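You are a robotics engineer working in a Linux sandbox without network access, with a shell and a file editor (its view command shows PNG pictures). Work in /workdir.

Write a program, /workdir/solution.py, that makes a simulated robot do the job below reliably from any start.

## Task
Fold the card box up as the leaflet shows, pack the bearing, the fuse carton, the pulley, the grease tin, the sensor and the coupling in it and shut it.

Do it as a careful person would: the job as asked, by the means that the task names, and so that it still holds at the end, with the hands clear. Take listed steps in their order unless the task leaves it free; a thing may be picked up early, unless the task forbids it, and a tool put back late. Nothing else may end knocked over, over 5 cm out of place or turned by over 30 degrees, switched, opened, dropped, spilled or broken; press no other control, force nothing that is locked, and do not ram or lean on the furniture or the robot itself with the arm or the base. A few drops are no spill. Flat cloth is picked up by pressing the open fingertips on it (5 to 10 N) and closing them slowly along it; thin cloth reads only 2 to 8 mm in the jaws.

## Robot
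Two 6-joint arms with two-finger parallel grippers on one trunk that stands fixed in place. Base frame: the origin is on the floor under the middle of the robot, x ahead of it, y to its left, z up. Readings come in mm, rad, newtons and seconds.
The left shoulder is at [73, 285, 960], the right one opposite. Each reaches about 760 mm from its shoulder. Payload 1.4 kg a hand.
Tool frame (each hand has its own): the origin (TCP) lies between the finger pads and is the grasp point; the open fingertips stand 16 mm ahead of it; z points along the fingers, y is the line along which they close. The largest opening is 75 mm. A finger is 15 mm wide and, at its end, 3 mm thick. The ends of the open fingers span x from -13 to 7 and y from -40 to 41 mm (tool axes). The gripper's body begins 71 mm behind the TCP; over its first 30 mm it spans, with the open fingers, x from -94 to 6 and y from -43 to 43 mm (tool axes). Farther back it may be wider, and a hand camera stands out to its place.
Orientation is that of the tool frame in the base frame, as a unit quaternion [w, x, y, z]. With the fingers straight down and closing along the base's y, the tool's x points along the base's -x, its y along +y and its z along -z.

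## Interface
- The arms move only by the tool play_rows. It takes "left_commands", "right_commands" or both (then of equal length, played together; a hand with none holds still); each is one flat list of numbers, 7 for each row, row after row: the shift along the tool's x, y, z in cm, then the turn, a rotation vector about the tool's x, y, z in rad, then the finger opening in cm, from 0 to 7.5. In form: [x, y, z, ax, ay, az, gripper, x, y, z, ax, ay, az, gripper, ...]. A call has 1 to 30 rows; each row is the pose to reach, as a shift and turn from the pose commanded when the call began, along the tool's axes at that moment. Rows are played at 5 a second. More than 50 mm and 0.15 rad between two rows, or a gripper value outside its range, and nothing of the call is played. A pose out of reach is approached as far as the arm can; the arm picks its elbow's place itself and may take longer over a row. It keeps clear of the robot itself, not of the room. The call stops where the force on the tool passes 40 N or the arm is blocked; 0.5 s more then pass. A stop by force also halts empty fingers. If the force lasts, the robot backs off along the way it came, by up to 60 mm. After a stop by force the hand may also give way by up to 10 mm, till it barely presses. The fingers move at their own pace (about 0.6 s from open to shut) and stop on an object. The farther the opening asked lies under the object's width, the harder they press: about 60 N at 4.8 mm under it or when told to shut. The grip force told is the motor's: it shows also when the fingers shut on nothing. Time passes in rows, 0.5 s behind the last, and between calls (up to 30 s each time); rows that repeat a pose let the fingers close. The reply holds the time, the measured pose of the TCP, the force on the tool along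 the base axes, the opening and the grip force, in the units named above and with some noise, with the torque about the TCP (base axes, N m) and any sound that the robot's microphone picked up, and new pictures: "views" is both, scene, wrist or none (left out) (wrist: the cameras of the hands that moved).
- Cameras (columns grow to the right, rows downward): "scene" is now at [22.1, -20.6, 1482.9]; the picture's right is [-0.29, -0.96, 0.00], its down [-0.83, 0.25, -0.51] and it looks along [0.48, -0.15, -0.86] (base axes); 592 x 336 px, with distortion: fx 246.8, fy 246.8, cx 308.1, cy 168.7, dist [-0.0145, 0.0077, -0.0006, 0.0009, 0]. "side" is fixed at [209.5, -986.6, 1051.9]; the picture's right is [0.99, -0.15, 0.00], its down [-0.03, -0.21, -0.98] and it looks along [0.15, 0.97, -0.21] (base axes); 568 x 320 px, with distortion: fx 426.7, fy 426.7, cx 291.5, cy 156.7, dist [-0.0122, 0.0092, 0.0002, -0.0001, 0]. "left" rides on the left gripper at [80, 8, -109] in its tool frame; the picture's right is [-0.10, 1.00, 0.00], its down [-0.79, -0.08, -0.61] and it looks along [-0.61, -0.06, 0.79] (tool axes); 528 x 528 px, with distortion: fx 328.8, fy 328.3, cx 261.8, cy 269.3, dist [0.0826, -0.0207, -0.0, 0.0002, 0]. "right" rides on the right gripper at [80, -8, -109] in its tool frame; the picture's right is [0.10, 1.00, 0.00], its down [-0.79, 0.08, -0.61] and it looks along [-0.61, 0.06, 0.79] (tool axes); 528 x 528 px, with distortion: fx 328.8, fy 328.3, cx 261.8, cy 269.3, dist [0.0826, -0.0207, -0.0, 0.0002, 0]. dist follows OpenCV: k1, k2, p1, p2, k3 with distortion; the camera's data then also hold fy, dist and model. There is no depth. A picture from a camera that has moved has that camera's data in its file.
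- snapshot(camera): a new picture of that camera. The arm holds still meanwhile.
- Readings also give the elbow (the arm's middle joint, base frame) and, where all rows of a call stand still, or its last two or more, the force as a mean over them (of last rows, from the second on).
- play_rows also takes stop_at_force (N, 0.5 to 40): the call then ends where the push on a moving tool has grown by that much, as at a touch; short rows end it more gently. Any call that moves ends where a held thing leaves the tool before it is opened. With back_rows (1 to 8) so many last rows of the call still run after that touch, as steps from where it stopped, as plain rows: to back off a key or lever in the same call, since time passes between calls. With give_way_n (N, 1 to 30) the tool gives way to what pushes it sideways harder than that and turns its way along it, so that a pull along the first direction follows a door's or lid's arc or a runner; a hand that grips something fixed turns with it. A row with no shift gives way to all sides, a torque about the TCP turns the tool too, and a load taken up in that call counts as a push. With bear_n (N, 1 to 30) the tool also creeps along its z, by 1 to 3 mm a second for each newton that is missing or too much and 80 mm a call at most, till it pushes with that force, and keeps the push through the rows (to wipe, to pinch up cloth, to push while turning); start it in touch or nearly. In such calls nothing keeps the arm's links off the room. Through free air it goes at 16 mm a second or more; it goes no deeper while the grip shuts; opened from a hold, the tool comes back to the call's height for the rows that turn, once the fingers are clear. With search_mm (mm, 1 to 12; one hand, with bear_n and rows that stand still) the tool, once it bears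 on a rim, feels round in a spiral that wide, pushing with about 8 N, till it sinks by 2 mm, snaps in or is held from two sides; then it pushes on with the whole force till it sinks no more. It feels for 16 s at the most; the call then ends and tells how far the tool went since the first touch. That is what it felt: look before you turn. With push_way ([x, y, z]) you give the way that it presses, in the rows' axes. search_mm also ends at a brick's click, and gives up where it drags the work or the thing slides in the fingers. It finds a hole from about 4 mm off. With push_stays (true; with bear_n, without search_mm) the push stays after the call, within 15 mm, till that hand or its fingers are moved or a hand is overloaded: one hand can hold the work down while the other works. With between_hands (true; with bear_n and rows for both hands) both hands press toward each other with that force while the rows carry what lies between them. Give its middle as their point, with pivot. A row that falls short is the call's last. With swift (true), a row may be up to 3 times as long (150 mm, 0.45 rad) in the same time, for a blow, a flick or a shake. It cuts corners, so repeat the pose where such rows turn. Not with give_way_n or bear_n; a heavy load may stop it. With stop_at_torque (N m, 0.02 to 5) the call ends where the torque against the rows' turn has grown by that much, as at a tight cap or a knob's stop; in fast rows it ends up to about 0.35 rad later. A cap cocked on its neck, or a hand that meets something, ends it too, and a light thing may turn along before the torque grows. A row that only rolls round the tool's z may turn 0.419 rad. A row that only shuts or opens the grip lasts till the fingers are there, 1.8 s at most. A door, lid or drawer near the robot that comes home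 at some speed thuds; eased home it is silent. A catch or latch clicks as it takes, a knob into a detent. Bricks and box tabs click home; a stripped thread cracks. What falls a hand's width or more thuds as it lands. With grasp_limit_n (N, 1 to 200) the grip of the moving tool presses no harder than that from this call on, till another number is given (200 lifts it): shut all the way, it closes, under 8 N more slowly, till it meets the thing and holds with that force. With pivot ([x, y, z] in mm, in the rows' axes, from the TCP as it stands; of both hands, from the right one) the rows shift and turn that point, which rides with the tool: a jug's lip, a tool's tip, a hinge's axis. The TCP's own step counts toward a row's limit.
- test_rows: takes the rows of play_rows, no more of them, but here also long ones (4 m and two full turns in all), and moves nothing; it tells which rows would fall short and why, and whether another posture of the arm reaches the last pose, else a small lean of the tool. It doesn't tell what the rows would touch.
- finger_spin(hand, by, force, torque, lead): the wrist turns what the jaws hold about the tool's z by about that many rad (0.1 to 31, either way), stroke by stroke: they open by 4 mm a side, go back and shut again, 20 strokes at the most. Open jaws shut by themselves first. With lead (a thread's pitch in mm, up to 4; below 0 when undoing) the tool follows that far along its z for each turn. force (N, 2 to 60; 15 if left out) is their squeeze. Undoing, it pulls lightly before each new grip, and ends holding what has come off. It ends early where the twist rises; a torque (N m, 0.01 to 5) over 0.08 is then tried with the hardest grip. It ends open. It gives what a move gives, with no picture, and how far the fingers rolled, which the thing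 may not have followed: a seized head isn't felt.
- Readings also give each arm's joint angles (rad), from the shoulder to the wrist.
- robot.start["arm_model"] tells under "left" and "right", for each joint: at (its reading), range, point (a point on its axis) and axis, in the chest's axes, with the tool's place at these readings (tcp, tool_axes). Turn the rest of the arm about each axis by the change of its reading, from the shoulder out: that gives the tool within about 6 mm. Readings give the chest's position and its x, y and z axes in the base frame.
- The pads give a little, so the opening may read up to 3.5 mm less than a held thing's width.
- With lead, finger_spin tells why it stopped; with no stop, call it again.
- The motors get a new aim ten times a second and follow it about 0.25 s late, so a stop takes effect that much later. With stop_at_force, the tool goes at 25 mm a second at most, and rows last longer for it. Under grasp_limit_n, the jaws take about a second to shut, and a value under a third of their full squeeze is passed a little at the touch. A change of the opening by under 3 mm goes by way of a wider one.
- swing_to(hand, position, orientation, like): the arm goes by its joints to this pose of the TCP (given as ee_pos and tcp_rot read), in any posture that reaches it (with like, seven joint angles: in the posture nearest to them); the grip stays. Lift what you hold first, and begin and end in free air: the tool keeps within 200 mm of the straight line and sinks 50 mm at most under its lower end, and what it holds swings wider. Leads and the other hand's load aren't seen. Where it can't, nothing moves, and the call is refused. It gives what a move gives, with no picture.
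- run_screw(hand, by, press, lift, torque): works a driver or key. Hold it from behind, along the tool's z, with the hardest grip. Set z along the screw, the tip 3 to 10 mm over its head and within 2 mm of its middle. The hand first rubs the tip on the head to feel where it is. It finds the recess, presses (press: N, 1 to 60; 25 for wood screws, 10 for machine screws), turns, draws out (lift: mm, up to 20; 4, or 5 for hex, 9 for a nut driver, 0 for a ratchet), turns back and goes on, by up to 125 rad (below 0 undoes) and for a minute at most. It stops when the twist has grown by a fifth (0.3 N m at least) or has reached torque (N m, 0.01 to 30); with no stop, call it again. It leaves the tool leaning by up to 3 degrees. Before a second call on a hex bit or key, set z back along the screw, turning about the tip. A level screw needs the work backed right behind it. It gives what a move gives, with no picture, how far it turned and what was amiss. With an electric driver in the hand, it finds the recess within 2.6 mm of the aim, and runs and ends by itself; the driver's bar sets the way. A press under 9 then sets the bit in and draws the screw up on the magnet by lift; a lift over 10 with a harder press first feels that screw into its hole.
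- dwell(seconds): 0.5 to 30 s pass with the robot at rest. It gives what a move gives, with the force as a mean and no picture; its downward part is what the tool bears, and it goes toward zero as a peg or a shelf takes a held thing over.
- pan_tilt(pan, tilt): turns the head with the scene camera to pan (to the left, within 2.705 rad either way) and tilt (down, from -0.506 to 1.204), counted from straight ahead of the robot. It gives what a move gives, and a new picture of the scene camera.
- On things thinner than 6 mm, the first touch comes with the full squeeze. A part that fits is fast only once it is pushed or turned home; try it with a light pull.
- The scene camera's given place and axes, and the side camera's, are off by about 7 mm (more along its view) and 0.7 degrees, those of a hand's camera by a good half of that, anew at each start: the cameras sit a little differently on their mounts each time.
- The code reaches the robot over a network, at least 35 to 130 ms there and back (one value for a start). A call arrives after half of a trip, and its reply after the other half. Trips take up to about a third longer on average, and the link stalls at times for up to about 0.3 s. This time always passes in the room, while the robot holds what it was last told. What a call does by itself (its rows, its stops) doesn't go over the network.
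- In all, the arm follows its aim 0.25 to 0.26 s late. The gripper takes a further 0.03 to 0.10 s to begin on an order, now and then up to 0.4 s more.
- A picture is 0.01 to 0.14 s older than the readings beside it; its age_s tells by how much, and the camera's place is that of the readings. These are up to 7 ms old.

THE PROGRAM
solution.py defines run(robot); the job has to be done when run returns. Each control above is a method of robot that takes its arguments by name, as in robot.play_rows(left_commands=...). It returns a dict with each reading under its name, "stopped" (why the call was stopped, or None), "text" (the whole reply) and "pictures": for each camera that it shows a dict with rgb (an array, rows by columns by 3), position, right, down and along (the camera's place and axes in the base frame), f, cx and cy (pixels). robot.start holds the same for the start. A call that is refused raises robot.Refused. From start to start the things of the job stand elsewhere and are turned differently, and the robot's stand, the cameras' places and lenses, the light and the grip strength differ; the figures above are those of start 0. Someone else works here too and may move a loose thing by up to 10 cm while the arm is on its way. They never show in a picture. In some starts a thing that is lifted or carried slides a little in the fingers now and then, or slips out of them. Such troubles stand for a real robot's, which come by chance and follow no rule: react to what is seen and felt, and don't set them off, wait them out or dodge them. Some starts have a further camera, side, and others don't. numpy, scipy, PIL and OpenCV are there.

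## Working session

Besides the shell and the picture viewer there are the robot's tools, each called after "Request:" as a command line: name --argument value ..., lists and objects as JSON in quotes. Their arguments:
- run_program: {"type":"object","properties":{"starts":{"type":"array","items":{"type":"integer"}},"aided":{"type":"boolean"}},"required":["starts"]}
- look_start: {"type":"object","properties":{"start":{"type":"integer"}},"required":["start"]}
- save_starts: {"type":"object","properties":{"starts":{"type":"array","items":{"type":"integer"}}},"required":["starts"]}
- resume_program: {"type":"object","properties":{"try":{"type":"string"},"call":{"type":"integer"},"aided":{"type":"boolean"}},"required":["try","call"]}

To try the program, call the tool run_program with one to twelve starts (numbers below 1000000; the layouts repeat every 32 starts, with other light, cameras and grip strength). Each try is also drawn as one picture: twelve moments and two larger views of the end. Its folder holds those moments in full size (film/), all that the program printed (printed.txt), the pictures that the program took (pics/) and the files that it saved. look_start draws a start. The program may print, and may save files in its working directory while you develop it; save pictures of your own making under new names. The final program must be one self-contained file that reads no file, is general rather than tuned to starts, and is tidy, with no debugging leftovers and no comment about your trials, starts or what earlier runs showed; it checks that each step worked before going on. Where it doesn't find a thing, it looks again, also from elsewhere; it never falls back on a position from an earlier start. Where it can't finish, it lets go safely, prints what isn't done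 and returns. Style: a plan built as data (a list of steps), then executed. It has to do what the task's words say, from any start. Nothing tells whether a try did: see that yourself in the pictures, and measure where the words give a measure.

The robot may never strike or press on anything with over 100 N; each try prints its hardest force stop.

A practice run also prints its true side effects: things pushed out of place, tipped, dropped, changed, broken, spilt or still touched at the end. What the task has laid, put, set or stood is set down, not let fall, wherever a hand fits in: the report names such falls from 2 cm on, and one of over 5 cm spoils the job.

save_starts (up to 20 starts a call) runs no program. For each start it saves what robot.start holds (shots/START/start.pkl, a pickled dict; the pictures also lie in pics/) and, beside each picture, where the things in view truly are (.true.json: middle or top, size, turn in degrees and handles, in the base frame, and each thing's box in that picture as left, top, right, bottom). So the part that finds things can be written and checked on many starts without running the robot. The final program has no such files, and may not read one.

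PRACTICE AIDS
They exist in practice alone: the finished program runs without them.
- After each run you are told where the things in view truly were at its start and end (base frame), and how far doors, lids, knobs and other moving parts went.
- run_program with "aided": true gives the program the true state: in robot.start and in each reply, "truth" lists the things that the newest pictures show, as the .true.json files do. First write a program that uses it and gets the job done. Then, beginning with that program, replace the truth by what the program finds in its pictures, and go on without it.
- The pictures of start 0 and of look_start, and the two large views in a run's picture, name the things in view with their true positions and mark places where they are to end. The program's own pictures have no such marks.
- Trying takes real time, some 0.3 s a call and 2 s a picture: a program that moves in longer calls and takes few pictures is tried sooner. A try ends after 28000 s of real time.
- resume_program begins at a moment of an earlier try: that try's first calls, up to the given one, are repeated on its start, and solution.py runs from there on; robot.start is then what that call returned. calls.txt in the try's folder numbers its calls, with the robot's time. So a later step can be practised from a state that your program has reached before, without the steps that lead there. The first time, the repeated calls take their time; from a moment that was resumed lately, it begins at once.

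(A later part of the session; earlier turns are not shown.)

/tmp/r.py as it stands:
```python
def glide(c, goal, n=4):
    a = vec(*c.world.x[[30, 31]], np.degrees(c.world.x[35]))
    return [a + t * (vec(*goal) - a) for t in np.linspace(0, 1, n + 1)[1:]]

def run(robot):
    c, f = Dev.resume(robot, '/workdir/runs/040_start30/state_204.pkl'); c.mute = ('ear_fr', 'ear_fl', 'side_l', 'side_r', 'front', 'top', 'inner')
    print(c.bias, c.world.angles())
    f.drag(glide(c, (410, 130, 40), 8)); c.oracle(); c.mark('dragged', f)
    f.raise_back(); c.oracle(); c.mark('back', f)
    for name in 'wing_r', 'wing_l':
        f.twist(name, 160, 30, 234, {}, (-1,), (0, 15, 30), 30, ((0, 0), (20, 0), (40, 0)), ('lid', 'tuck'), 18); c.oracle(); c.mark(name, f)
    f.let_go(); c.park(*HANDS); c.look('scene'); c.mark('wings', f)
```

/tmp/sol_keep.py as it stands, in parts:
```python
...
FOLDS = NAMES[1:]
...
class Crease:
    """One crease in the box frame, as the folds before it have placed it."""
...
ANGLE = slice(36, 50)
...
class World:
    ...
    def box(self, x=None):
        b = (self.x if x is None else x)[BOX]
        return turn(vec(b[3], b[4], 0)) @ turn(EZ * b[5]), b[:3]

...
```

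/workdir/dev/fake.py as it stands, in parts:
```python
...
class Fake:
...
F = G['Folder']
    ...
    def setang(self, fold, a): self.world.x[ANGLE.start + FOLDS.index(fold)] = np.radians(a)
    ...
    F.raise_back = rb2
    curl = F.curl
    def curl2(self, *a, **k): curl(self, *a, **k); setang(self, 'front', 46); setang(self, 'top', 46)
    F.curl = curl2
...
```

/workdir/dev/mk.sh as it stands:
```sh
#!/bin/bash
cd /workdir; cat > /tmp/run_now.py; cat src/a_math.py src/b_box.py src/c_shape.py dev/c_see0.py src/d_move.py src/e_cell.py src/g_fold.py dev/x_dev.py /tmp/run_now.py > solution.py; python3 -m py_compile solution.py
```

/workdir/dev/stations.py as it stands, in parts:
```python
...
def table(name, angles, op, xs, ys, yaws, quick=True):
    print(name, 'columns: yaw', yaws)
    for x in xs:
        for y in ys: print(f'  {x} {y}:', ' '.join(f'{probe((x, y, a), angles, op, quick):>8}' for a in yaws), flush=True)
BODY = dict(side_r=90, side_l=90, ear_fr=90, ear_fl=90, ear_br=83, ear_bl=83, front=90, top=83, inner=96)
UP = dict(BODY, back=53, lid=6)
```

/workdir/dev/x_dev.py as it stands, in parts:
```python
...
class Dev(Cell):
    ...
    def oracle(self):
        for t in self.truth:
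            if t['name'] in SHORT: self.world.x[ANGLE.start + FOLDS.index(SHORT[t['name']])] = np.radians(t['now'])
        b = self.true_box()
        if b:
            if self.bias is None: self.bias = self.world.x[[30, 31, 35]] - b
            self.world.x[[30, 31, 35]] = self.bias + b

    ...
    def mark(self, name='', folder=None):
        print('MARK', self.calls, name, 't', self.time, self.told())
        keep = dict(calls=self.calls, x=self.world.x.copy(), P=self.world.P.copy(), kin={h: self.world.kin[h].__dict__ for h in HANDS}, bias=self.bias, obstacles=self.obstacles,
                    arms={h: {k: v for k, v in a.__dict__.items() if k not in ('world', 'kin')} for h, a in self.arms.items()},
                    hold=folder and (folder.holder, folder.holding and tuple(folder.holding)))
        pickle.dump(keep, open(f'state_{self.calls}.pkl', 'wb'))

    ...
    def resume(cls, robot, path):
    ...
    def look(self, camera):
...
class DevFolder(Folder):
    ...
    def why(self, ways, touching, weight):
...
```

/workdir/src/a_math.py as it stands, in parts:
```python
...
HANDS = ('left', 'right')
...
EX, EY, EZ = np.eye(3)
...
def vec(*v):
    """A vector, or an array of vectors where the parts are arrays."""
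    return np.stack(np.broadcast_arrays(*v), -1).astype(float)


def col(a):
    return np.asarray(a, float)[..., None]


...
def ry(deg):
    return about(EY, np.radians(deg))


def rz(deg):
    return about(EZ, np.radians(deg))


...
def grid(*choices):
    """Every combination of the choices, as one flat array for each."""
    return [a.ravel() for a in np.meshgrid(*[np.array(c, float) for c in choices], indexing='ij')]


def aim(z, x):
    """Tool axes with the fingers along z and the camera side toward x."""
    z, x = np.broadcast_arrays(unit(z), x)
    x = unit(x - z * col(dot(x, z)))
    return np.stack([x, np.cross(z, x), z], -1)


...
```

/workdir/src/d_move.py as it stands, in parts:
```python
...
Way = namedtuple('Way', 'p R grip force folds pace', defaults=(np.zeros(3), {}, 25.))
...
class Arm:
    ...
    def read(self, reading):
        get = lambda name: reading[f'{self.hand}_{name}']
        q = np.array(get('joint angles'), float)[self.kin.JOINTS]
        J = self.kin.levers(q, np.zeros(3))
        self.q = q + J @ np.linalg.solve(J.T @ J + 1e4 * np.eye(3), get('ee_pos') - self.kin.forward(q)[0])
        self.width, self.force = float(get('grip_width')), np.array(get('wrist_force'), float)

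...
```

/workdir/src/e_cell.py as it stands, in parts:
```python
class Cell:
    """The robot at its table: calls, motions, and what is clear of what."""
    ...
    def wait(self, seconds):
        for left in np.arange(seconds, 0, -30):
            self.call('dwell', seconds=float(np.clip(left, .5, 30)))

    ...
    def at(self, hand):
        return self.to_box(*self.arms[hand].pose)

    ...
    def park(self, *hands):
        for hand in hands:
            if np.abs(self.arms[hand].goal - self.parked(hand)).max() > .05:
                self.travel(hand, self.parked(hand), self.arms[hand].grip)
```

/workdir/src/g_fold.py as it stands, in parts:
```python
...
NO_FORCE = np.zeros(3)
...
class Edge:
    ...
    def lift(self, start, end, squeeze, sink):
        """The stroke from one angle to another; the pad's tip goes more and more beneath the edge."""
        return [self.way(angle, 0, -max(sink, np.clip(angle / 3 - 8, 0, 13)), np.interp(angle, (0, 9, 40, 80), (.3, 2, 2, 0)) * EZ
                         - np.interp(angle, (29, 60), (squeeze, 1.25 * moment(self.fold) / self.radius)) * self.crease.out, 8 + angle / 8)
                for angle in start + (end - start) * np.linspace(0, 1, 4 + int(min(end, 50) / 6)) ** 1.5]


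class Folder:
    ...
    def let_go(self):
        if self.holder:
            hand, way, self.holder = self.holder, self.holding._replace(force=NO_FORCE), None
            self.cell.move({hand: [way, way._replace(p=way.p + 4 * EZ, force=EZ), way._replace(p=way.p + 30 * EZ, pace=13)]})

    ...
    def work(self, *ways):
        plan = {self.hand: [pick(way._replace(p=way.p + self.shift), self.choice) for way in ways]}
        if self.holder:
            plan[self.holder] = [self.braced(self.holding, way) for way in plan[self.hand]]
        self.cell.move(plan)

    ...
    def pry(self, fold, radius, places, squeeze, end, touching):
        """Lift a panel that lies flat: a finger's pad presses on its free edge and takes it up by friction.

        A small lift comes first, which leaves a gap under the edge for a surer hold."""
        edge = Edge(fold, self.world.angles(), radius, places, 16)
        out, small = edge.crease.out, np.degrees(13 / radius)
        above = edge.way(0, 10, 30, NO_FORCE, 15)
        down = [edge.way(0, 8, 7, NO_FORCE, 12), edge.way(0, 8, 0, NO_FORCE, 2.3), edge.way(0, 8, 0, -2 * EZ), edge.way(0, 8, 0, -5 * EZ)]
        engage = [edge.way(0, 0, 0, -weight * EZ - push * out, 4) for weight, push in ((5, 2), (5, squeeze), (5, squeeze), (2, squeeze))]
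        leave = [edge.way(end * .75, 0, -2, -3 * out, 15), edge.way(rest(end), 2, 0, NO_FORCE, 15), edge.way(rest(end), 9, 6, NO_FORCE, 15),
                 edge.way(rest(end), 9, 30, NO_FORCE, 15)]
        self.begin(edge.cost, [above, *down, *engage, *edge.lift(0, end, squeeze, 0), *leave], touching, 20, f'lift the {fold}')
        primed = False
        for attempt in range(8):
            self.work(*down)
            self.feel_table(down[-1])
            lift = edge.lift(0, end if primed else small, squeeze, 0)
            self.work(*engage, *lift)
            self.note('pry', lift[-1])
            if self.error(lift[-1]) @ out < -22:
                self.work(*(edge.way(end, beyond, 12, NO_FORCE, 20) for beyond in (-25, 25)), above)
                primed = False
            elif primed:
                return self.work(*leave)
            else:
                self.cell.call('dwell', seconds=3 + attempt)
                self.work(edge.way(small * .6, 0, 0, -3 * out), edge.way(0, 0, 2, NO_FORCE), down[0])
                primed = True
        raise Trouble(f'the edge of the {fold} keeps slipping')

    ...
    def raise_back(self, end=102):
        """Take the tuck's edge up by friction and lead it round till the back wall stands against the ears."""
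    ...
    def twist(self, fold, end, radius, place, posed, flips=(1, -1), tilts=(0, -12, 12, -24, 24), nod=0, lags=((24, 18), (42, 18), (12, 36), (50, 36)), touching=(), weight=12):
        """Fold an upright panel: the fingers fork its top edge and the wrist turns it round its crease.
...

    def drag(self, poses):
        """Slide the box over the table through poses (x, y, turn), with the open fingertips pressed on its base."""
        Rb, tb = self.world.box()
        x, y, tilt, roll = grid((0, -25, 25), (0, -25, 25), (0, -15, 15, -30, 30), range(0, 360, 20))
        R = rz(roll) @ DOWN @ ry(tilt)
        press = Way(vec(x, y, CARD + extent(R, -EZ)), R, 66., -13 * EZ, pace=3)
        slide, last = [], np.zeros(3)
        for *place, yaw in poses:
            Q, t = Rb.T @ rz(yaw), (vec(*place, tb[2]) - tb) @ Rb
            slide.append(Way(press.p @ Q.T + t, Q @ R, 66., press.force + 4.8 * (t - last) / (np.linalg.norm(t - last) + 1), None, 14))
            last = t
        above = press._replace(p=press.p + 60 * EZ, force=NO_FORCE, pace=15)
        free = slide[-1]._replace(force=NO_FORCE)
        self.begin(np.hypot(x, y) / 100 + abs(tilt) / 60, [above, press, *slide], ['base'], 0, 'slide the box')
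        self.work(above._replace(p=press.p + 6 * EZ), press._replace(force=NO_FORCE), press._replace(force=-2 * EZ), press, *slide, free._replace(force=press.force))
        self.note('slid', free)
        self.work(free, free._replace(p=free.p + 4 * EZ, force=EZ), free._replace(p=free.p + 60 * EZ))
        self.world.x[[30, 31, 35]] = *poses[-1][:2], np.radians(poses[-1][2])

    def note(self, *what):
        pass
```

View /workdir/start0/pics/000_scene.png

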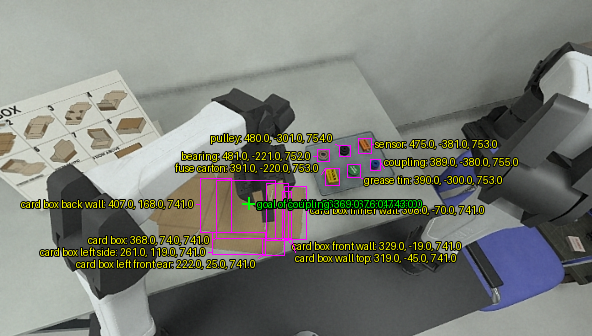

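```bash
cd /workdir; dev/mk.sh < /tmp/r.py; cat > /tmp/s.py <<'E'
exec(open('/workdir/dev/stations.py').read())
class W(DevFolder):
    def begin(self, cost, ways, touching, weight, what=None):
        self.why(ways, touching, 0); return False
for pose in (410,130,45),(420,160,75):
  for w in 'wing_r','wing_l':
    c = Cell(R); c.world.x[[30, 31, 35]] = pose[0], pose[1], np.radians(pose[2])
    for k, v in UP.items(): c.world.x[ANGLE.start + FOLDS.index(k)] = np.radians(v)
    print(pose, w)
    try: W(c).twist(w, 160, 30, 234, {}, (-1,1), (0, 15, 30), 30, ((20, 0),), ('lid', 'tuck'), 18)
    except Trouble: pass
E
python3 /tmp/s.py; ls runs/040_start30 runs/040_start30/film; ls start0/pics; ls pics | head
```

```text
(410, 130, 45) wing_r
left {'ik0': 4, '9:tuck:body': 2} ok 0 holds False
right {'ik0': 6} ok 0 holds False
(410, 130, 45) wing_l
left {'ik5': 3, 'room1': 3} ok 0 holds False
right {'ik0': 6} ok 0 holds False
(420, 160, 75) wing_r
left {'ik0': 1, 'ik1': 1, 'ik4': 1, '9:tuck:body': 3} ok 0 holds False
right {'ik0': 6} ok 0 holds False
(420, 160, 75) wing_l
left {'ik0': 3, '9:tuck:body': 3} ok 0 holds False
right {'ik0': 5, 'ik8': 1} ok 0 holds False
runs/040_start30:
calls.txt
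film
film.png
p200_left.pkl
p200_left.png
p204_scene.pkl
p204_scene.png
pics
printed.txt
solution.py
state_200.pkl
state_204.pkl

runs/040_start30/film:
00_701s.png
01_701s.png
02_739s.png
03_739s.png
04_739s.png
05_739s.png
06_749s.png
07_749s.png
08_749s.png
09_749s.png
10_749s.png
11_749s.png
000_left.json
000_left.png
000_right.json
000_right.png
000_scene.json
000_scene.png
000_side.json
000_side.png
```

```bash
cd /workdir; python3 - <<'E'
import re
s = open('src/g_fold.py').read()
new = '''    def wring(self, fold, end=161, radius=31, place=235):
        """Fold a wing of the raised lid: the fingers pinch it from above and the wrist turns it round its crease."""
        angles = self.world.angles()
        crease, start, settled = Crease(fold, angles), angles[fold], .59 * end
        tilt, ahead = grid((20, 12, 4, 28), (20, 32, 44))

        def way(angle, grip, lead=0., lift=0., pace=12.):
            R = aim(-crease.along, -crease.way(angle + lead)) @ ry(tilt)
            return Way(crease.at(angle, radius, place + lift), R, grip, NO_FORCE, {fold: np.max(angle), 'tuck': -45 * (np.max(angle) > 125)}, pace)

        first = max(start, 44)
        lead = np.maximum(ahead - start, 0)
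        entry = [way(start, 48., lead, 55, 15), way(start, 48., lead)]
        grasp = [way(start + lead / 2, 22., lead / 2), way(start + lead, 0.)]
        arc = [way(angle, 0.) for angle in np.linspace(first + 10, end, 7)]
        back = [way(angle, 0.) for angle in np.linspace(end - 18, settled, 3)]
        leave = [way(settled, 20.), way(settled, 20., 0, 55, 15)]
        self.begin(abs(tilt - 20) / 30 + ahead / 100, [*entry, *arc, *leave], [fold, 'lid', 'tuck'], 16, f'fold the {fold}')
        self.work(*entry, *grasp)
        self.note('pinched', grasp[-1])
        self.work(*arc[:3])
        self.note('wringing', arc[2])
        self.work(*arc[3:])
        self.cell.wait(8)
        self.note('wrung', arc[-1])
        self.work(*back, *leave)

    def drag(self, poses):'''
s = s.replace('    def drag(self, poses):', new)
open('src/g_fold.py', 'w').write(s)
E
dev/mk.sh < /tmp/r.py; cat > /tmp/s.py <<'E'
exec(open('/workdir/dev/stations.py').read())
for w in 'wing_r', 'wing_l':
    table(w, UP, lambda f: f.wring(w), (370, 420, 470, 520), (130, 200), (15, 30, 45, 60, 75, 90, 105, 120, 135, 150, 165, 180))
E
time python3 /tmp/s.py
```

```text
wing_r columns: yaw (15, 30, 45, 60, 75, 90, 105, 120, 135, 150, 165, 180)
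  370 130:        -        -  L0.4/12  L0.4/12  L0.3/12        -        -        -        -        -        -   R0.6/6
  370 200:        -        -        -  L0.4/12  L0.4/12        -        -        -        -        -        -   R0.6/6
  420 130:        -        -  L0.5/10  L0.3/12  L0.3/12  L0.4/12   L0.5/7        -        -   R0.6/3   R0.6/7   R0.5/9
  420 200:        -        -   L1.3/2  L0.4/12  L0.3/12  L0.3/12   L0.5/7        -        -   R0.7/3   R0.7/6   R0.7/6
  470 130:        -        -   L0.7/9  L0.3/12  L0.3/12  L0.3/12  L0.4/12   L0.8/7   R0.5/8  R0.5/10   R0.4/9   R0.8/5
  470 200:        -        -        -  L0.4/12  L0.3/12  L0.3/12  L0.4/12   L0.5/9   R0.9/3   R0.6/6   R0.6/6   R1.0/3
  520 130:        -        -   L0.7/6  L0.4/12  L0.3/12  L0.3/12  L0.3/12   L0.8/6   R0.6/6   R0.5/9   R0.6/6   R1.2/2
  520 200:        -        -        -   L0.5/9  L0.3/12  L0.3/12  L0.3/12  L0.5/10   R1.0/3   R0.9/6   R0.9/3        -
wing_l columns: yaw (15, 30, 45, 60, 75, 90, 105, 120, 135, 150, 165, 180)
  370 130:        -        -        -        -        -        -  R0.4/12  R0.3/12  R0.3/12  R0.3/12   R0.7/6        -
  370 200:        -        -        -        -        -        -   R0.8/5  R0.4/12  R0.4/12   R0.4/9   R0.9/6        -
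  420 130:   L0.7/2   L0.6/3        -        -   L0.5/7   L0.8/8   R0.4/9  R0.3/12  R0.4/12   R0.4/9   R1.0/3        -
  420 200:        -   L0.6/2        -        -   L0.5/7  L0.4/12   R0.7/6   R0.4/9   R0.4/9   R0.7/6        -        -
  470 130:   L0.8/1  L0.5/10  L0.4/10  L0.3/12  L0.3/12  L0.7/13   R0.4/9  R0.4/12   R0.4/9   R0.8/6        -        -
  470 200:        -   L0.6/5  L0.5/10  L0.3/12  L0.3/12  L0.4/12   R0.9/7   R0.6/6   R0.7/6   R1.0/3        -        -
  520 130:        -  L0.4/11  L0.3/12  L0.3/12  L0.3/12  L0.6/11   R0.6/9   R0.5/9   R0.7/6   R1.3/3        -        -
  520 200:        -   L0.7/4  L0.3/12  L0.3/12  L0.3/12  L0.4/12   L0.9/6   R0.9/6   R0.9/3        -        -        -
real	0m6.187s
user	0m5.916s
sys	0m0.197s
```

```bash
cd /workdir; cat > /tmp/s.py <<'E'
exec(open('/workdir/dev/stations.py').read())
for w in 'wing_r', 'wing_l':
    table(w, UP, lambda f: f.wring(w), (440, 470, 500), (110, 150, 190), (45, 60, 75, 90, 105), False)
table('back', BODY, lambda f: f.raise_back(), (370, 420, 470), (130, 180), (-30, -15, 0, 15, 30), False)
E
time python3 /tmp/s.py
cat > /tmp/r.py <<'E'
def glide(c, goal, n=4):
    a = vec(*c.world.x[[30, 31]], np.degrees(c.world.x[35]))
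    return [a + t * (vec(*goal) - a) for t in np.linspace(0, 1, n + 1)[1:]]

def run(robot):
    c, f = Dev.resume(robot, '/workdir/runs/040_start30/state_204.pkl'); c.mute = ('ear_fr', 'ear_fl', 'side_l', 'side_r', 'front', 'top', 'inner')
    print(c.bias, c.world.angles())
    f.drag(glide(c, (410, 140, -5), 8)); c.oracle(); c.mark('dragged', f)
    f.raise_back(); c.oracle(); c.mark('back', f)
    f.drag(glide(c, (470, 140, 65), 8)); c.oracle(); c.mark('dragged', f)
    for name in 'wing_r', 'wing_l':
        f.wring(name); c.oracle(); c.mark(name, f)
    f.let_go(); c.park(*HANDS); c.look('scene'); c.mark('wings', f)
E
python3 - <<'E'
s = open('/workdir/dev/fake.py').read()
s = s.replace("    curl = F.curl\n", "    wr = F.wring\n    def wr2(self, fold, *a, **k): wr(self, fold, *a, **k); setang(self, fold, 95)\n    F.wring = wr2\n    curl = F.curl\n")
open('/workdir/dev/fake.py', 'w').write(s)
E
dev/mk.sh < /tmp/r.py && timeout 500 python3 -u dev/fake.py 30 | cut -c1-200
```

```text
wing_r columns: yaw (45, 60, 75, 90, 105)
  440 110:     L0.2     L0.2     L0.2     L0.5     L1.0
  440 150:     L0.2     L0.2     L0.2     L0.2     L0.9
  440 190:     L0.4     L0.2     L0.2     L0.5     L0.5
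  470 110:     L0.2     L0.2     L0.2     L0.7     L1.0
  470 150:     L0.5     L0.2     L0.2     L0.5     L0.9
  470 190:        -     L0.2     L0.2     L0.2     L0.7
  500 110:     L0.5     L0.2     L0.2     L0.5     L0.9
  500 150:     L0.5     L0.2     L0.2     L0.5     L0.7
  500 190:        -     L0.2     L0.2     L0.5     L0.7
wing_l columns: yaw (45, 60, 75, 90, 105)
  440 110:     L0.4     L0.7     L0.7     R1.0     R0.7
  440 150:     L0.4     L0.6     L0.7        -     R0.7
  440 190:     L0.4     L0.3     L0.7        -     R0.9
  470 110:     L0.3     L0.5        -        -     R0.7
  470 150:     L0.3     L0.5     L0.7        -     R0.7
  470 190:     L0.3     L0.2     L0.7        -     R0.7
  500 110:     L0.2     L0.5        -        -     R0.7
  500 150:     L0.2     L0.2     L0.7        -     R0.7
  500 190:     L0.2     L0.2        -        -     R0.7
back columns: yaw (-30, -15, 0, 15, 30)
  370 130:     L0.4     L0.2     L0.2     L0.0        -
  370 180:     L0.6     L0.2     L0.4     L0.0        -
  420 130:     L0.8     L0.4     L0.2     L0.0     L0.2
  420 180:     L0.8     L0.4     L0.4     L0.2     L0.2
  470 130:     L1.4     L0.6     L0.4     L0.2     L0.2
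  470 180:     L2.3     L0.8     L0.4     L0.4     L0.2
[ -7.  -10.2  -0. ] {'side_r': np.float64(90.3), 'side_l': np.float64(90.6), 'ear_fr': np.float64(89.6), 'ear_fl': np.float64(89.6), 'ear_br': np.float64(83.0), 'ear_bl': np.float64(82.9), 'front': np
> slide the box: left cost 0.00 p [-8 -2  3] z [   0    0 -100] x [-98 -19   0] 0.2s
 206 slid left at [-61.  -15.5   3.8] err [-0.2  0.6  0.7] felt [ -0.   0. -13.] w 66.0 {}
MARK 207 dragged t 11.0 {}
> raise the back wall: left cost 0.36 p [-20 296   4] z [ 17 -14 -98] x [-98  -2 -17] hold [-18   0   4] [  2  46 -89] [-97 -22 -13] 0.5s
 212 table left at [-19.6 295.4   4.3] err [ 0.4 -0.8  0. ] felt [ 0. -0. -5.] w 48.0 {}
 213 lifted left at [-19.9 265.2 108.7] err [0.1 0.8 0.2] felt [-0. -6.  1.] w 48.0 {}
 215 risen left at [-19.8   9.6 211.5] err [ 0.2  0.7 -0.1] felt [-0.  -1.8 -0.3] w 48.0 {}
MARK 216 back t 35.4 {}
> slide the box: left cost 0.25 p [7 1 4] z [ 16 -20 -97] x [-60  75 -26] 0.1s
 220 slid left at [60.7  5.6  4.6] err [0.9 0.3 0.5] felt [ -0.   0. -13.] w 66.0 {}
MARK 221 dragged t 53.2 {}
> fold the wing_r: left cost 0.20 p [106 141 147] z [-20 -25 -95] x [-55  83 -10] hold [-18   0   5] [ 39 -13 -91] [-87  28 -41] 0.6s
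 226 pinched left at [116.8 153.1 140. ] err [-0.4 -0.2  0. ] felt [ 0.  0. -0.] w 0.0 {}
 227 wringing left at [ 87.8 135.7 150.4] err [-0.4 -0.1 -0. ] felt [-0. -0. -0.] w 0.0 {}
 229 wrung left at [ 58.4 153.7 139.7] err [-0.3 -0.1 -0. ] felt [-0. -0. -0.] w 0.0 {}
MARK 230 wing_r t 77.8 {}
> fold the wing_l: left cost 0.47 p [-106  141  147] z [ 12 -36 -93] x [ 57  79 -23] hold [-36 -22   5] [ 45  11 -89] [-87  28 -41] 0.8s
 235 pinched left at [-116.8  153.2  139.9] err [ 0.3 -0.1  0. ] felt [ 0. -0.  0.] w 0.0 {}
 236 wringing left at [-87.8 135.8 150.4] err [ 0.4 -0.1 -0. ] felt [ 0. -0. -0.] w 0.0 {}
 238 wrung left at [-58.4 153.7 139.7] err [ 0.3 -0.  -0. ] felt [ 0. -0. -0.] w 0.0 {}
MARK 239 wing_l t 98.6 {}
MARK 243 wings t 107.3 {}
cpu 3.3354270458221436
real	1m24.896s
user	1m23.944s
sys	0m1.124s
```

Request:
resume_program --try "040_start30" --call 204 --aided true

```text
start 30: the program crashed; ended at 760 s after 3 calls; force stops 0; side effects: none; picture: runs/041_start30/film.png
truly, at the start (base frame, mm): card box middle [422.0, 59.0, 741.0], turned -92.0 degrees; bearing middle [550.0, -186.0, 752.0], turned 177.0 degrees; card box inside top [424.0, 59.0, 743.0], turned -92.0 degrees; fuse carton middle [461.0, -174.0, 753.0], turned 168.0 degrees; pulley middle [539.0, -265.0, 754.0], turned 172.0 degrees; grease tin middle [450.0, -253.0, 753.0], turned -176.0 degrees; sensor middle [524.0, -344.0, 753.0], turned 175.0 degrees; coupling middle [439.0, -332.0, 755.0], turned 172.0 degrees; card box inner wall middle [265.0, 65.0, 741.0], turned to 0.0 degrees (shut 90.0, open 0.0); card box wall top middle [293.0, 64.0, 741.0], turned to -0.0 degrees (shut 90.0, open 0.0); card box front wall middle [321.0, 63.0, 741.0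], turned to -0.0 degrees (shut 90.0, open 0.0); card box right front ear middle [316.0, -53.0, 741.0], turned to -0.0 degrees (shut 90.0, open 0.0); card box right side middle [418.0, -57.0, 741.0], turned to 0.0 degrees (shut 90.0, open 0.0); card box left front ear middle [323.0, 179.0, 741.0], turned to -0.0 degrees (shut 90.0, open 0.0); spares tray middle [495.0, -259.0, 746.0], turned 172.0 degrees; card box left side middle [426.0, 176.0, 741.0], turned to 0.0 degrees (shut 90.0, open 0.0)
truly, at the end (base frame, mm): card box middle [435.0, 129.0, 741.0], turned -77.0 degrees; bearing middle [550.0, -186.0, 752.0], turned 177.0 degrees; card box inside top [436.0, 129.0, 743.0], turned -77.0 degrees; fuse carton middle [461.0, -174.0, 753.0], turned 168.0 degrees; pulley middle [539.0, -265.0, 754.0], turned 172.0 degrees; grease tin middle [450.0, -253.0, 753.0], turned -176.0 degrees; sensor middle [524.0, -344.0, 753.0], turned 175.0 degrees; coupling middle [439.0, -332.0, 755.0], turned 172.0 degrees; card box wall top middle [363.0, 112.0, 791.0], turned to 83.0 degrees (shut 90.0, open 0.0); card box left side middle [414.0, 218.0, 766.0], turned to 90.6 degrees (shut 90.0, open 0.0); card box inner wall middle [367.0, 113.0, 767.0], turned to 96.1 degrees (shut 90.0, open 0.0); card box left front ear middle [349.0, 173.0, 766.0], turned to 89.6 degrees (shut 90.0, open 0.0); card box front wall middle [360.0, 112.0, 766.0], turned to 89.5 degrees (shut 90.0, open 0.0); card box left back ear middle [495.0, 209.0, 766.0], turned to 82.8 degrees (shut 90.0, open 0.0); card box right front ear middle [377.0, 52.0, 766.0], turned to 89.6 degrees (shut 90.0, open 0.0); card box right side middle [455.0, 40.0, 766.0], turned to 90.3 degrees (shut 90.0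, open 0.0)
truly, parts that move: card box inner wall turns from 90 (shut) to 0 (open) degrees: 0 at the start, 0 to 119.2 on the way, 96.1 at the end; card box wall top turns from 90 (shut) to 0 (open) degrees: -0 at the start, -0 to 97.5 on the way, 83 at the end; card box front wall turns from 90 (shut) to 0 (open) degrees: -0 at the start, -0 to 90.6 on the way, 89.5 at the end; card box right front ear turns from 90 (shut) to 0 (open) degrees: -0 at the start, -0 to 91.6 on the way, 89.6 at the end; card box right side turns from 90 (shut) to 0 (open) degrees: 0 at the start, 0 to 90.3 on the way, 90.3 at the end; card box left front ear turns from 90 (shut) to 0 (open) degrees: -0 at the start, -0 to 92 on the way, 89.6 at the end; card box left side turns from 90 (shut) to 0 (open) degrees: 0 at the start, 0 to 90.6 on the way, 90.6 at the end; card box right back ear turns from 90 (shut) to 0 (open) degrees: 83 at the start, 83 to 83 on the way, 83 at the end
[ -7.  -10.2  -0. ] {'side_r': np.float64(90.3), 'side_l': np.float64(90.6), 'ear_fr': np.float64(89.6), 'ear_fl': np.float64(89.6), 'ear_br': np.float64(83.0), 'ear_bl': np.float64(82.9), 'front': np.float64(89.5), 'top': np.float64(83.0), 'inner': np.float64(96.10000000000001), 'back': np.float64(0.2), 'lid': np.float64(-0.2), 'wing_r': np.float64(0.0), 'wing_l': np.float64(-0.0), 'tuck': np.float64(0.0)}
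> slide the box: left cost 0.00 p [-8 -2  3] z [   0    0 -100] x [-98 -19   0] 0.2s
 206 slid left at [-60.7 -17.2   2.4] err [ 0.  -1.2 -0.6] felt [ -0.1   0.1 -11.3] w 66.5 {ear_bl: 83} box [435, 129, 741] -77 0
MARK 207 dragged t 759.8 {ear_bl: 83} box [435, 129, 741] -77 0
left {'ik0': 54} ok 0 holds False
right {'ik0': 54} ok 0 holds False
Traceback (most recent call last):
  File "solution.py", line 1364, in run
    f.raise_back(); c.oracle(); c.mark('back', f)
    ~~~~~~~~~~~~^^
  File "solution.py", line 1160, in raise_back
    self.begin(edge.cost, [above, *down, *engage, *lift, *rise, *back, leave], ['back', 'lid', 'tuck'], 18, 'raise the back wall')
    ~~~~~~~~~~^^^^^^^^^^^^^^^^^^^^^^^^^^^^^^^^^^^^^^^^^^^^^^^^^^^^^^^^^^^^^^^^^^^^^^^^^^^^^^^^^^^^^^^^^^^^^^^^^^^^^^^^^^^^^^^^^^^^
  File "solution.py", line 949, in begin
    raise Trouble(f'no way to {what} from here')
<run_path>.Trouble: no way to raise the back wall from here
```

```bash
cd /workdir; python3 - <<'E'
s = open('src/g_fold.py').read()
new = '''    def carry(self, poses, walls=('front', 'side_r', 'side_l')):
        """Slide the box over the table through poses (x, y, turn), holding it by a wall."""
        Rb, tb = self.world.box()
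        creases = [Crease(wall, self.world.angles()) for wall in walls]
        wall, place, flip, tilt = grid(range(len(walls)), (0, -30, 30), (1, -1), (0, -15, 15, -30, 30))
        origin, along, up = (np.array(part)[wall.astype(int)] for part in zip(*[
            (crease.origin, crease.along, crease.way(self.world.angles()[name])) for name, crease in zip(walls, creases)]))
        p = origin + col(place) * along + 30 * up + 3.4 * EY * col(np.array(walls)[wall.astype(int)] == 'front')
        pinch = Way(p, aim(-up, col(flip) * along) @ ry(tilt), 0.)
        slide = []
        for *place, yaw in poses:
            Q, t = Rb.T @ rz(yaw), (vec(*place, tb[2]) - tb) @ Rb
            slide.append(Way(pinch.p @ Q.T + t + EZ, Q @ pinch.R, 0., NO_FORCE, None, 16))
        entry = [pinch._replace(p=p + height * up, grip=30., pace=12) for height in (55, 0)]
        leave = [slide[-1]._replace(p=slide[-1].p + height * EZ, grip=30.) for height in (0, 55)]
        self.begin(np.square(tilt / 30) + wall / 5, [*entry, *slide, *leave], ['front', 'top', 'inner', 'ear_fl', 'ear_fr', *walls], 0, 'slide the box')
        self.work(*entry, pinch, pinch)
        self.note('pinched', pinch)
        self.work(*slide, slide[-1])
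        self.note('slid', slide[-1])
        self.work(*leave)
        self.world.x[[30, 31, 35]] = *poses[-1][:2], np.radians(poses[-1][2])

    def drag(self, poses):'''
s = s.replace('    def drag(self, poses):', new)
open('src/g_fold.py', 'w').write(s)
E
sed -i 's/f.drag(/f.carry(/' /tmp/r.py; dev/mk.sh < /tmp/r.py && timeout 500 python3 -u dev/fake.py 30 | cut -c1-200 | grep -v '^ '
```

```text
[ -7.  -10.2  -0. ] {'side_r': np.float64(90.3), 'side_l': np.float64(90.6), 'ear_fr': np.float64(89.6), 'ear_fl': np.float64(89.6), 'ear_br': np.float64(83.0), 'ear_bl': np.float64(82.9), 'front': np
> slide the box: left cost 0.00 p [-23 -80  32] z [   0    1 -100] x [-98 -19   0] 0.0s
MARK 208 dragged t 11.2 {}
> raise the back wall: left cost 0.36 p [-20 296   4] z [ 17 -14 -98] x [-98  -2 -17] hold [-18   0   4] [  2  46 -89] [-97 -22 -13] 0.5s
MARK 217 back t 35.8 {}
> slide the box: left cost 0.20 p [93 44 33] z [   1    0 -100] x [-15  99   0] 0.0s
MARK 223 dragged t 54.1 {}
> fold the wing_r: left cost 0.20 p [106 141 147] z [-20 -25 -95] x [-55  83 -10] hold [-18   0   5] [ 39 -13 -91] [-87  28 -41] 0.5s
MARK 232 wing_r t 78.3 {}
> fold the wing_l: left cost 0.47 p [-106  141  147] z [ 12 -36 -93] x [ 57  79 -23] hold [-36 -22   5] [ 45  11 -89] [-87  28 -41] 0.7s
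MARK 241 wing_l t 99.1 {}
MARK 245 wings t 107.9 {}
cpu 2.651158571243286
```

Request:
resume_program --try "040_start30" --call 204 --aided true

```text
start 30: the program crashed; ended at 813 s after 19 calls; force stops 0; side effects: none; picture: runs/042_start30/film.png
truly, at the start (base frame, mm): card box middle [422.0, 59.0, 741.0], turned -92.0 degrees; bearing middle [550.0, -186.0, 752.0], turned 177.0 degrees; card box inside top [424.0, 59.0, 743.0], turned -92.0 degrees; fuse carton middle [461.0, -174.0, 753.0], turned 168.0 degrees; pulley middle [539.0, -265.0, 754.0], turned 172.0 degrees; grease tin middle [450.0, -253.0, 753.0], turned -176.0 degrees; sensor middle [524.0, -344.0, 753.0], turned 175.0 degrees; coupling middle [439.0, -332.0, 755.0], turned 172.0 degrees; card box inner wall middle [265.0, 65.0, 741.0], turned to 0.0 degrees (shut 90.0, open 0.0); card box wall top middle [293.0, 64.0, 741.0], turned to -0.0 degrees (shut 90.0, open 0.0); card box front wall middle [321.0, 63.0, 741.0], turned to -0.0 degrees (shut 90.0, open 0.0); card box right front ear middle [316.0, -53.0, 741.0], turned to -0.0 degrees (shut 90.0, open 0.0); card box right side middle [418.0, -57.0, 741.0], turned to 0.0 degrees (shut 90.0, open 0.0); card box left front ear middle [323.0, 179.0, 741.0], turned to -0.0 degrees (shut 90.0, open 0.0); spares tray middle [495.0, -259.0, 746.0], turned 172.0 degrees; card box left side middle [426.0, 176.0, 741.0], turned to 0.0 degrees (shut 90.0, open 0.0)
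truly, at the end (base frame, mm): card box middle [477.0, 154.0, 742.0], turned 67.0 degrees; bearing middle [550.0, -186.0, 752.0], turned 177.0 degrees; card box inside top [475.0, 155.0, 743.0], turned 67.0 degrees; fuse carton middle [461.0, -174.0, 753.0], turned 168.0 degrees; pulley middle [539.0, -265.0, 754.0], turned 172.0 degrees; grease tin middle [450.0, -253.0, 753.0], turned -176.0 degrees; sensor middle [524.0, -344.0, 753.0], turned 175.0 degrees; coupling middle [439.0, -332.0, 755.0], turned 172.0 degrees; card box right side middle [513.0, 238.0, 766.0], turned to 90.3 degrees (shut 90.0, open 0.0); card box right back ear middle [431.0, 243.0, 766.0], turned to 83.0 degrees (shut 90.0, open 0.0); card box wall top middle [544.0, 125.0, 791.0], turned to 82.5 degrees (shut 90.0, open 0.0); card box back wall middle [384.0, 194.0, 742.0], turned to -0.0 degrees (shut 90.0, open 0.0); card box inner wall middle [541.0, 127.0, 767.0], turned to 96.6 degrees (shut 90.0, open 0.0); card box front wall middle [547.0, 124.0, 766.0], turned to 89.5 degrees (shut 90.0, open 0.0); card box left back ear middle [381.0, 125.0, 766.0], turned to 82.9 degrees (shut 90.0, open 0.0); card box right lid wing middle [334.0, 330.0, 742.0], turned to 0.1 degrees (shut 90.0, open 0.0)
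truly, parts that move: card box inner wall turns from 90 (shut) to 0 (open) degrees: 0 at the start, 0 to 96.6 on the way, 96.6 at the end; card box wall top turns from 90 (shut) to 0 (open) degrees: -0 at the start, -0 to 83.1 on the way, 82.5 at the end; card box front wall turns from 90 (shut) to 0 (open) degrees: -0 at the start, -0 to 89.6 on the way, 89.5 at the end; card box right front ear turns from 90 (shut) to 0 (open) degrees: -0 at the start, -0 to -0 on the way, -0 at the end; card box right side turns from 90 (shut) to 0 (open) degrees: 0 at the start, 0 to 90.3 on the way, 90.3 at the end; card box left front ear turns from 90 (shut) to 0 (open) degrees: -0 at the start, -0 to -0 on the way, -0 at the end; card box left side turns from 90 (shut) to 0 (open) degrees: 0 at the start, 0 to 90.6 on the way, 90.5 at the end; card box left back ear turns from 90 (shut) to 0 (open) degrees: 82.9 at the start, 82.9 to 82.9 on the way, 82.9 at the end
01), 'back': np.float64(0.2), 'lid': np.float64(-0.2), 'wing_r': np.float64(0.0), 'wing_l': np.float64(-0.0), 'tuck': np.float64(0.0)}
> slide the box: left cost 0.00 p [-23 -80  32] z [   0    1 -100] x [-98 -19   0] 0.0s
 206 pinched left at [-30.7 -74.6  31.5] err [-0.7 -1.2  0. ] felt [ 0.1 -0.  -0. ] w 8.9 {ear_bl: 83, ear_br: 83} box [431, 90, 742] -90 0
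 207 slid left at [ 13.6 -51.6  32.9] err [ 2.7 -1.6  0.5] felt [-0.5  0.2  1. ] w 8.9 {ear_bl: 83, ear_br: 83} box [419, 149, 743] -4 1
MARK 208 dragged t 760.9 {ear_bl: 83, ear_br: 83} box [419, 149, 741] -4 0
> raise the back wall: left cost 0.36 p [-20 296   4] z [ 17 -14 -98] x [-98  -2 -17] hold [-18   0   4] [  1  46 -89] [-96 -23 -13] 0.5s
 213 table left at [-20.4 296.    4.4] err [-0.4 -0.3  0.2] felt [ 0.  -0.1 -4.1] w 47.8 {ear_bl: 83} box [419, 149, 741] -4 0
 214 lifted left at [-26.8 239.2 111.1] err [ -6.8 -25.2   2.5] felt [ 0.3 -1.7 -0.3] w 47.8 {ear_bl: 83, ear_br: 83} box [419, 149, 741] -4 0
 216 risen left at [-22.4   0.3 211.4] err [-2.4 -8.6 -0.4] felt [0.1 0.1 1. ] w 47.8 {ear_bl: 83, ear_br: 83} box [419, 149, 741] -4 0
MARK 217 back t 794.0 {ear_bl: 83, ear_br: 83} box [419, 149, 741] -4 0
> slide the box: left cost 0.20 p [93 45 33] z [   1    0 -100] x [-15  99   0] 0.0s
 221 pinched left at [91.1 28.8 31.6] err [-0.2 -1.2  0.1] felt [-0.3 -0.1  0.7] w 2.2 {ear_bl: 83, ear_br: 83} box [417, 149, 741] -4 0
 222 slid left at [ 59.1 104.6  30.9] err [ 0.   1.4 -1.8] felt [-0.1 -0.3  0.8] w 2.2 {ear_bl: 83, ear_br: 83} box [477, 154, 742] 67 0
MARK 223 dragged t 813.0 {ear_bl: 83, ear_br: 83} box [477, 154, 742] 67 0
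left {'ik0': 1, 'ik1': 2, 'ik4': 9} ok 0 holds False
right {'ik0': 12} ok 0 holds False
Traceback (most recent call last):
  File "solution.py", line 1390, in run
    f.wring(name); c.oracle(); c.mark(name, f)
    ~~~~~~~^^^^^^
  File "solution.py", line 1220, in wring
    self.begin(abs(tilt - 20) / 30 + ahead / 100, [*entry, *arc, *leave], [fold, 'lid', 'tuck'], 16, f'fold the {fold}')
    ~~~~~~~~~~^^^^^^^^^^^^^^^^^^^^^^^^^^^^^^^^^^^^^^^^^^^^^^^^^^^^^^^^^^^^^^^^^^^^^^^^^^^^^^^^^^^^^^^^^^^^^^^^^^^^^^^^^^
  File "solution.py", line 949, in begin
    raise Trouble(f'no way to {what} from here')
<run_path>.Trouble: no way to fold the wing_r from here
```

View /workdir/runs/042_start30/film.png

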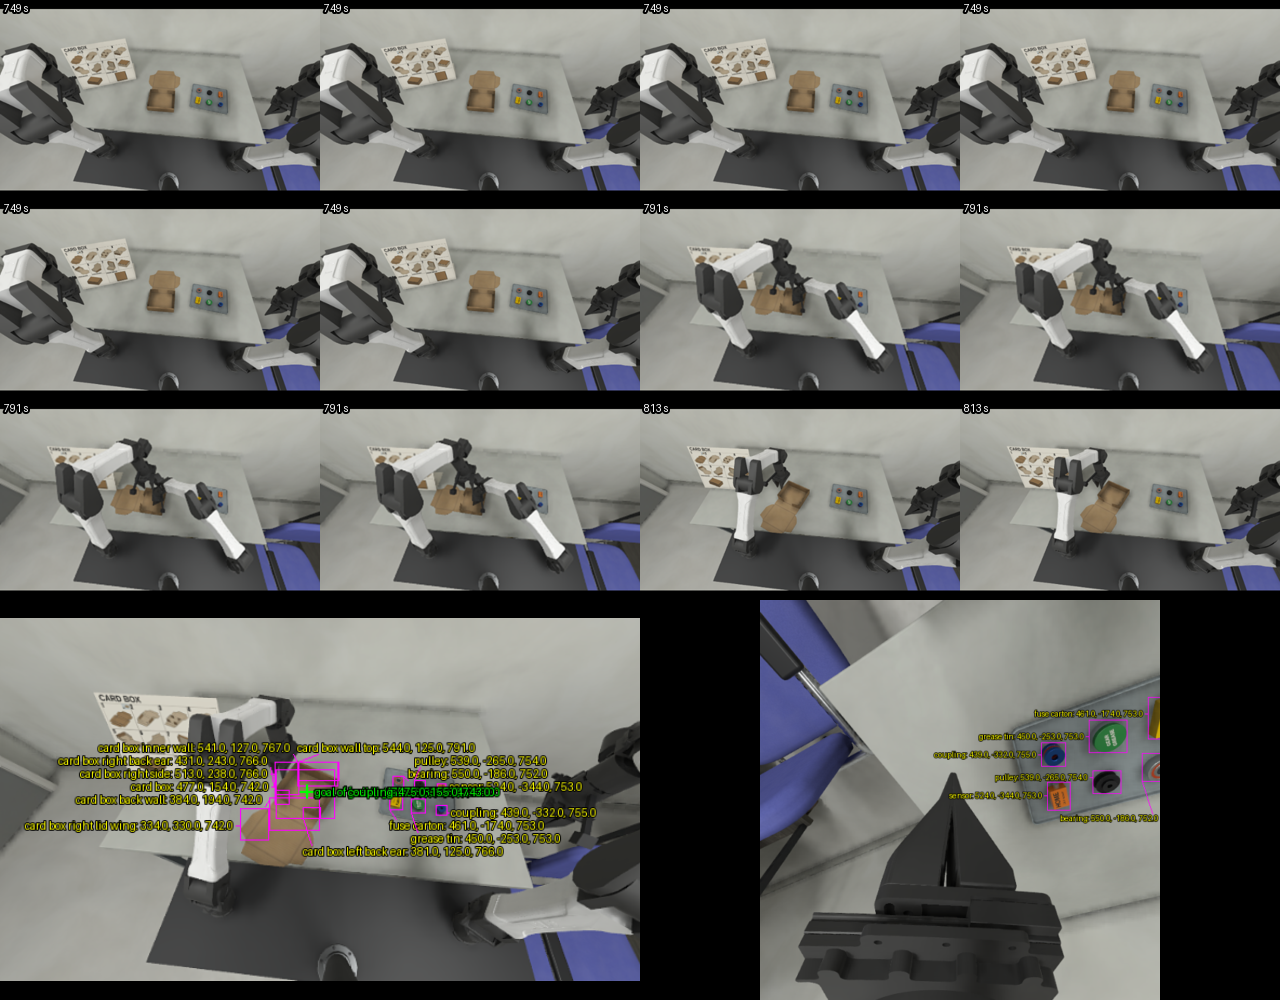

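```bash
cd /workdir; python3 - <<'E'
s = open('src/g_fold.py').read()
s = s.replace("""        self.work(*engage, *lift)
        self.note('lifted', lift[-1])
        self.work(*rise)
""", """        self.cell.look(self.hand)
        for w in engage + lift + rise:
            self.work(w)
            self.note('lifted', w)
            if w is engage[-1]: self.cell.look(self.hand)
""")
open('src/g_fold.py', 'w').write(s)
E
cat > /tmp/r.py <<'E'
def run(robot):
    c, f = Dev.resume(robot, '/workdir/runs/042_start30/state_208.pkl'); c.mute = ('ear_fr', 'ear_fl', 'side_l', 'side_r', 'front', 'top', 'inner', 'ear_br', 'ear_bl')
    c.look('scene'); print([t['name'] for t in c.truth])
    f.raise_back(); c.oracle(); c.mark('back', f)
E
dev/mk.sh < /tmp/r.py
```

```text
(no output)
```

Request:
resume_program --try "042_start30" --call 208 --aided true

```text
start 30: the program ran to its end; ended at 802 s after 24 calls; force stops 0; side effects: spares is still touched; picture: runs/043_start30/film.png
truly, at the start (base frame, mm): card box middle [422.0, 59.0, 741.0], turned -92.0 degrees; bearing middle [550.0, -186.0, 752.0], turned 177.0 degrees; card box inside top [424.0, 59.0, 743.0], turned -92.0 degrees; fuse carton middle [461.0, -174.0, 753.0], turned 168.0 degrees; pulley middle [539.0, -265.0, 754.0], turned 172.0 degrees; grease tin middle [450.0, -253.0, 753.0], turned -176.0 degrees; sensor middle [524.0, -344.0, 753.0], turned 175.0 degrees; coupling middle [439.0, -332.0, 755.0], turned 172.0 degrees; card box inner wall middle [265.0, 65.0, 741.0], turned to 0.0 degrees (shut 90.0, open 0.0); card box wall top middle [293.0, 64.0, 741.0], turned to -0.0 degrees (shut 90.0, open 0.0); card box front wall middle [321.0, 63.0, 741.0], turned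 to -0.0 degrees (shut 90.0, open 0.0); card box right front ear middle [316.0, -53.0, 741.0], turned to -0.0 degrees (shut 90.0, open 0.0); card box right side middle [418.0, -57.0, 741.0], turned to 0.0 degrees (shut 90.0, open 0.0); card box left front ear middle [323.0, 179.0, 741.0], turned to -0.0 degrees (shut 90.0, open 0.0); spares tray middle [495.0, -259.0, 746.0], turned 172.0 degrees; card box left side middle [426.0, 176.0, 741.0], turned to 0.0 degrees (shut 90.0, open 0.0)
truly, at the end (base frame, mm): card box middle [419.0, 149.0, 741.0], turned -4.0 degrees; bearing middle [550.0, -186.0, 752.0], turned 177.0 degrees; card box inside top [419.0, 150.0, 743.0], turned -4.0 degrees; fuse carton middle [461.0, -174.0, 753.0], turned 168.0 degrees; pulley middle [539.0, -265.0, 754.0], turned 172.0 degrees; grease tin middle [450.0, -253.0, 753.0], turned -176.0 degrees; sensor middle [524.0, -344.0, 753.0], turned 175.0 degrees; coupling middle [439.0, -332.0, 755.0], turned 172.0 degrees; card box inner wall middle [414.0, 79.0, 767.0], turned to 96.6 degrees (shut 90.0, open 0.0); card box left side middle [328.0, 154.0, 766.0], turned to 90.5 degrees (shut 90.0, open 0.0); card box front wall middle [414.0, 72.0, 766.0], turned to 89.5 degrees (shut 90.0, open 0.0); card box left front ear middle [352.0, 79.0, 766.0], turned to 89.6 degrees (shut 90.0, open 0.0); card box wall top middle [414.0, 75.0, 791.0], turned to 82.5 degrees (shut 90.0, open 0.0); card box left back ear middle [360.0, 229.0, 766.0], turned to 82.9 degrees (shut 90.0, open 0.0); card box back wall middle [425.0, 250.0, 742.0], turned to 0.1 degrees (shut 90.0, open 0.0); card box right side middle [510.0, 143.0, 766.0], turned to 90.3 degrees (shut 90.0, open 0.0)
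truly, parts that move: card box inner wall turns from 90 (shut) to 0 (open) degrees: 0 at the start, 0 to 96.6 on the way, 96.6 at the end; card box wall top turns from 90 (shut) to 0 (open) degrees: -0 at the start, -0 to 83.1 on the way, 82.5 at the end; card box front wall turns from 90 (shut) to 0 (open) degrees: -0 at the start, -0 to 89.6 on the way, 89.5 at the end; card box right front ear turns from 90 (shut) to 0 (open) degrees: -0 at the start, -0 to -0 on the way, -0 at the end; card box right side turns from 90 (shut) to 0 (open) degrees: 0 at the start, 0 to 90.3 on the way, 90.3 at the end; card box left front ear turns from 90 (shut) to 0 (open) degrees: -0 at the start, -0 to 89.6 on the way, 89.6 at the end; card box left side turns from 90 (shut) to 0 (open) degrees: 0 at the start, 0 to 90.6 on the way, 90.5 at the end; card box left back ear turns from 90 (shut) to 0 (open) degrees: 82.9 at the start, 82.9 to 82.9 on the way, 82.9 at the end
['card box', 'bearing', 'card box inside', 'fuse carton', 'pulley', 'grease tin', 'sensor', 'coupling', 'card box wall top', 'card box front wall', 'card box left side', 'card box right side', 'card box left back ear', 'card box right back ear', 'card box back wall', 'card box lid']
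> raise the back wall: left cost 0.36 p [-20 296   4] z [ 17 -14 -98] x [-98  -2 -17] hold [-18   0   4] [  1  46 -89] [-96 -23 -13] 0.6s
 214 table left at [-20.1 295.4   4.8] err [-0.1 -0.8  0.6] felt [ 0.1 -0.  -5.2] w 47.8 {} box [419, 149, 741] -4 0
 216 lifted left at [-19.6 295.    4.7] err [ 0.4  6.7 -1.1] felt [ 0.  -2.8 -3.8] w 48.0 {} box [419, 149, 741] -4 0
 217 lifted left at [-20.5 284.9   5.2] err [-0.5 -3.3 -0.6] felt [-0.3 -5.4 -2.2] w 48.2 {} box [419, 149, 741] -4 0
 218 lifted left at [-20.2 284.9   5.7] err [-0.2 -3.4 -0.1] felt [-0.3 -5.3 -0.3] w 48.2 {} box [419, 149, 741] -4 0
 220 lifted left at [-20.6 284.8   5.1] err [-0.6 -3.5 -0.7] felt [-0.3 -5.3  1.9] w 48.2 {} box [419, 149, 741] -4 0
 221 lifted left at [-20.6 284.   17.6] err [-0.6 -3.9 -0.6] felt [-0.2 -5.3  1.3] w 48.2 {back: 2, lid: 2} box [419, 149, 741] -4 0
 222 lifted left at [-20.5 281.9  39.3] err [-0.5 -4.   0.7] felt [ 0.1 -5.2  0.2] w 48.2 {back: 4, lid: 5} box [419, 149, 741] -4 0
 223 lifted left at [-20.7 273.6  72.5] err [-0.7 -5.5  1.8] felt [-0.1 -5.   1.1] w 48.2 {back: 8, card box lid flap: 2, lid: 10} box [419, 149, 741] -4 0
 224 lifted left at [-20.3 257.5 110.8] err [-0.3 -6.9  1.8] felt [-0.  -4.7  0.5] w 48.2 {back: 14, card box lid flap: 3, lid: 17} box [419, 149, 741] -4 0
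 225 lifted left at [-28.3 223.7 141.5] err [ -8.3 -14.1   1.3] felt [ 0.8 -1.4 -0.4] w 47.8 {} box [419, 149, 741] -4 0
 226 lifted left at [-24.  190.9 170.5] err [-4.  -8.6  1.7] felt [ 0.4 -0.5 -1.7] w 47.8 {} box [419, 149, 741] -4 0
 227 lifted left at [-21.6 153.3 191.4] err [-1.6 -5.6  1.7] felt [ 0.2 -0.1 -0.9] w 47.8 {} box [419, 149, 741] -4 0
 228 lifted left at [-22.   99.9 210.7] err [-2.  -7.4  1.4] felt [ 0.4  0.  -1.1] w 47.8 {} box [419, 149, 741] -4 0
 229 lifted left at [-22.9  45.3 218.2] err [-2.9 -7.4  0.9] felt [ 0.3  0.2 -0.3] w 47.8 {} box [419, 149, 741] -4 0
 230 lifted left at [-19.    0.7 211.7] err [ 1.  -8.2 -0.4] felt [ 0.2 -0.3 -1.3] w 47.8 {} box [419, 149, 741] -4 0
 231 risen left at [-18.5   0.2 212.2] err [ 1.5 -8.7  0.1] felt [ 0.2 -0.3 -1.4] w 47.8 {} box [419, 149, 741] -4 0
MARK 232 back t 802.0 {} box [419, 149, 741] -4 0
```

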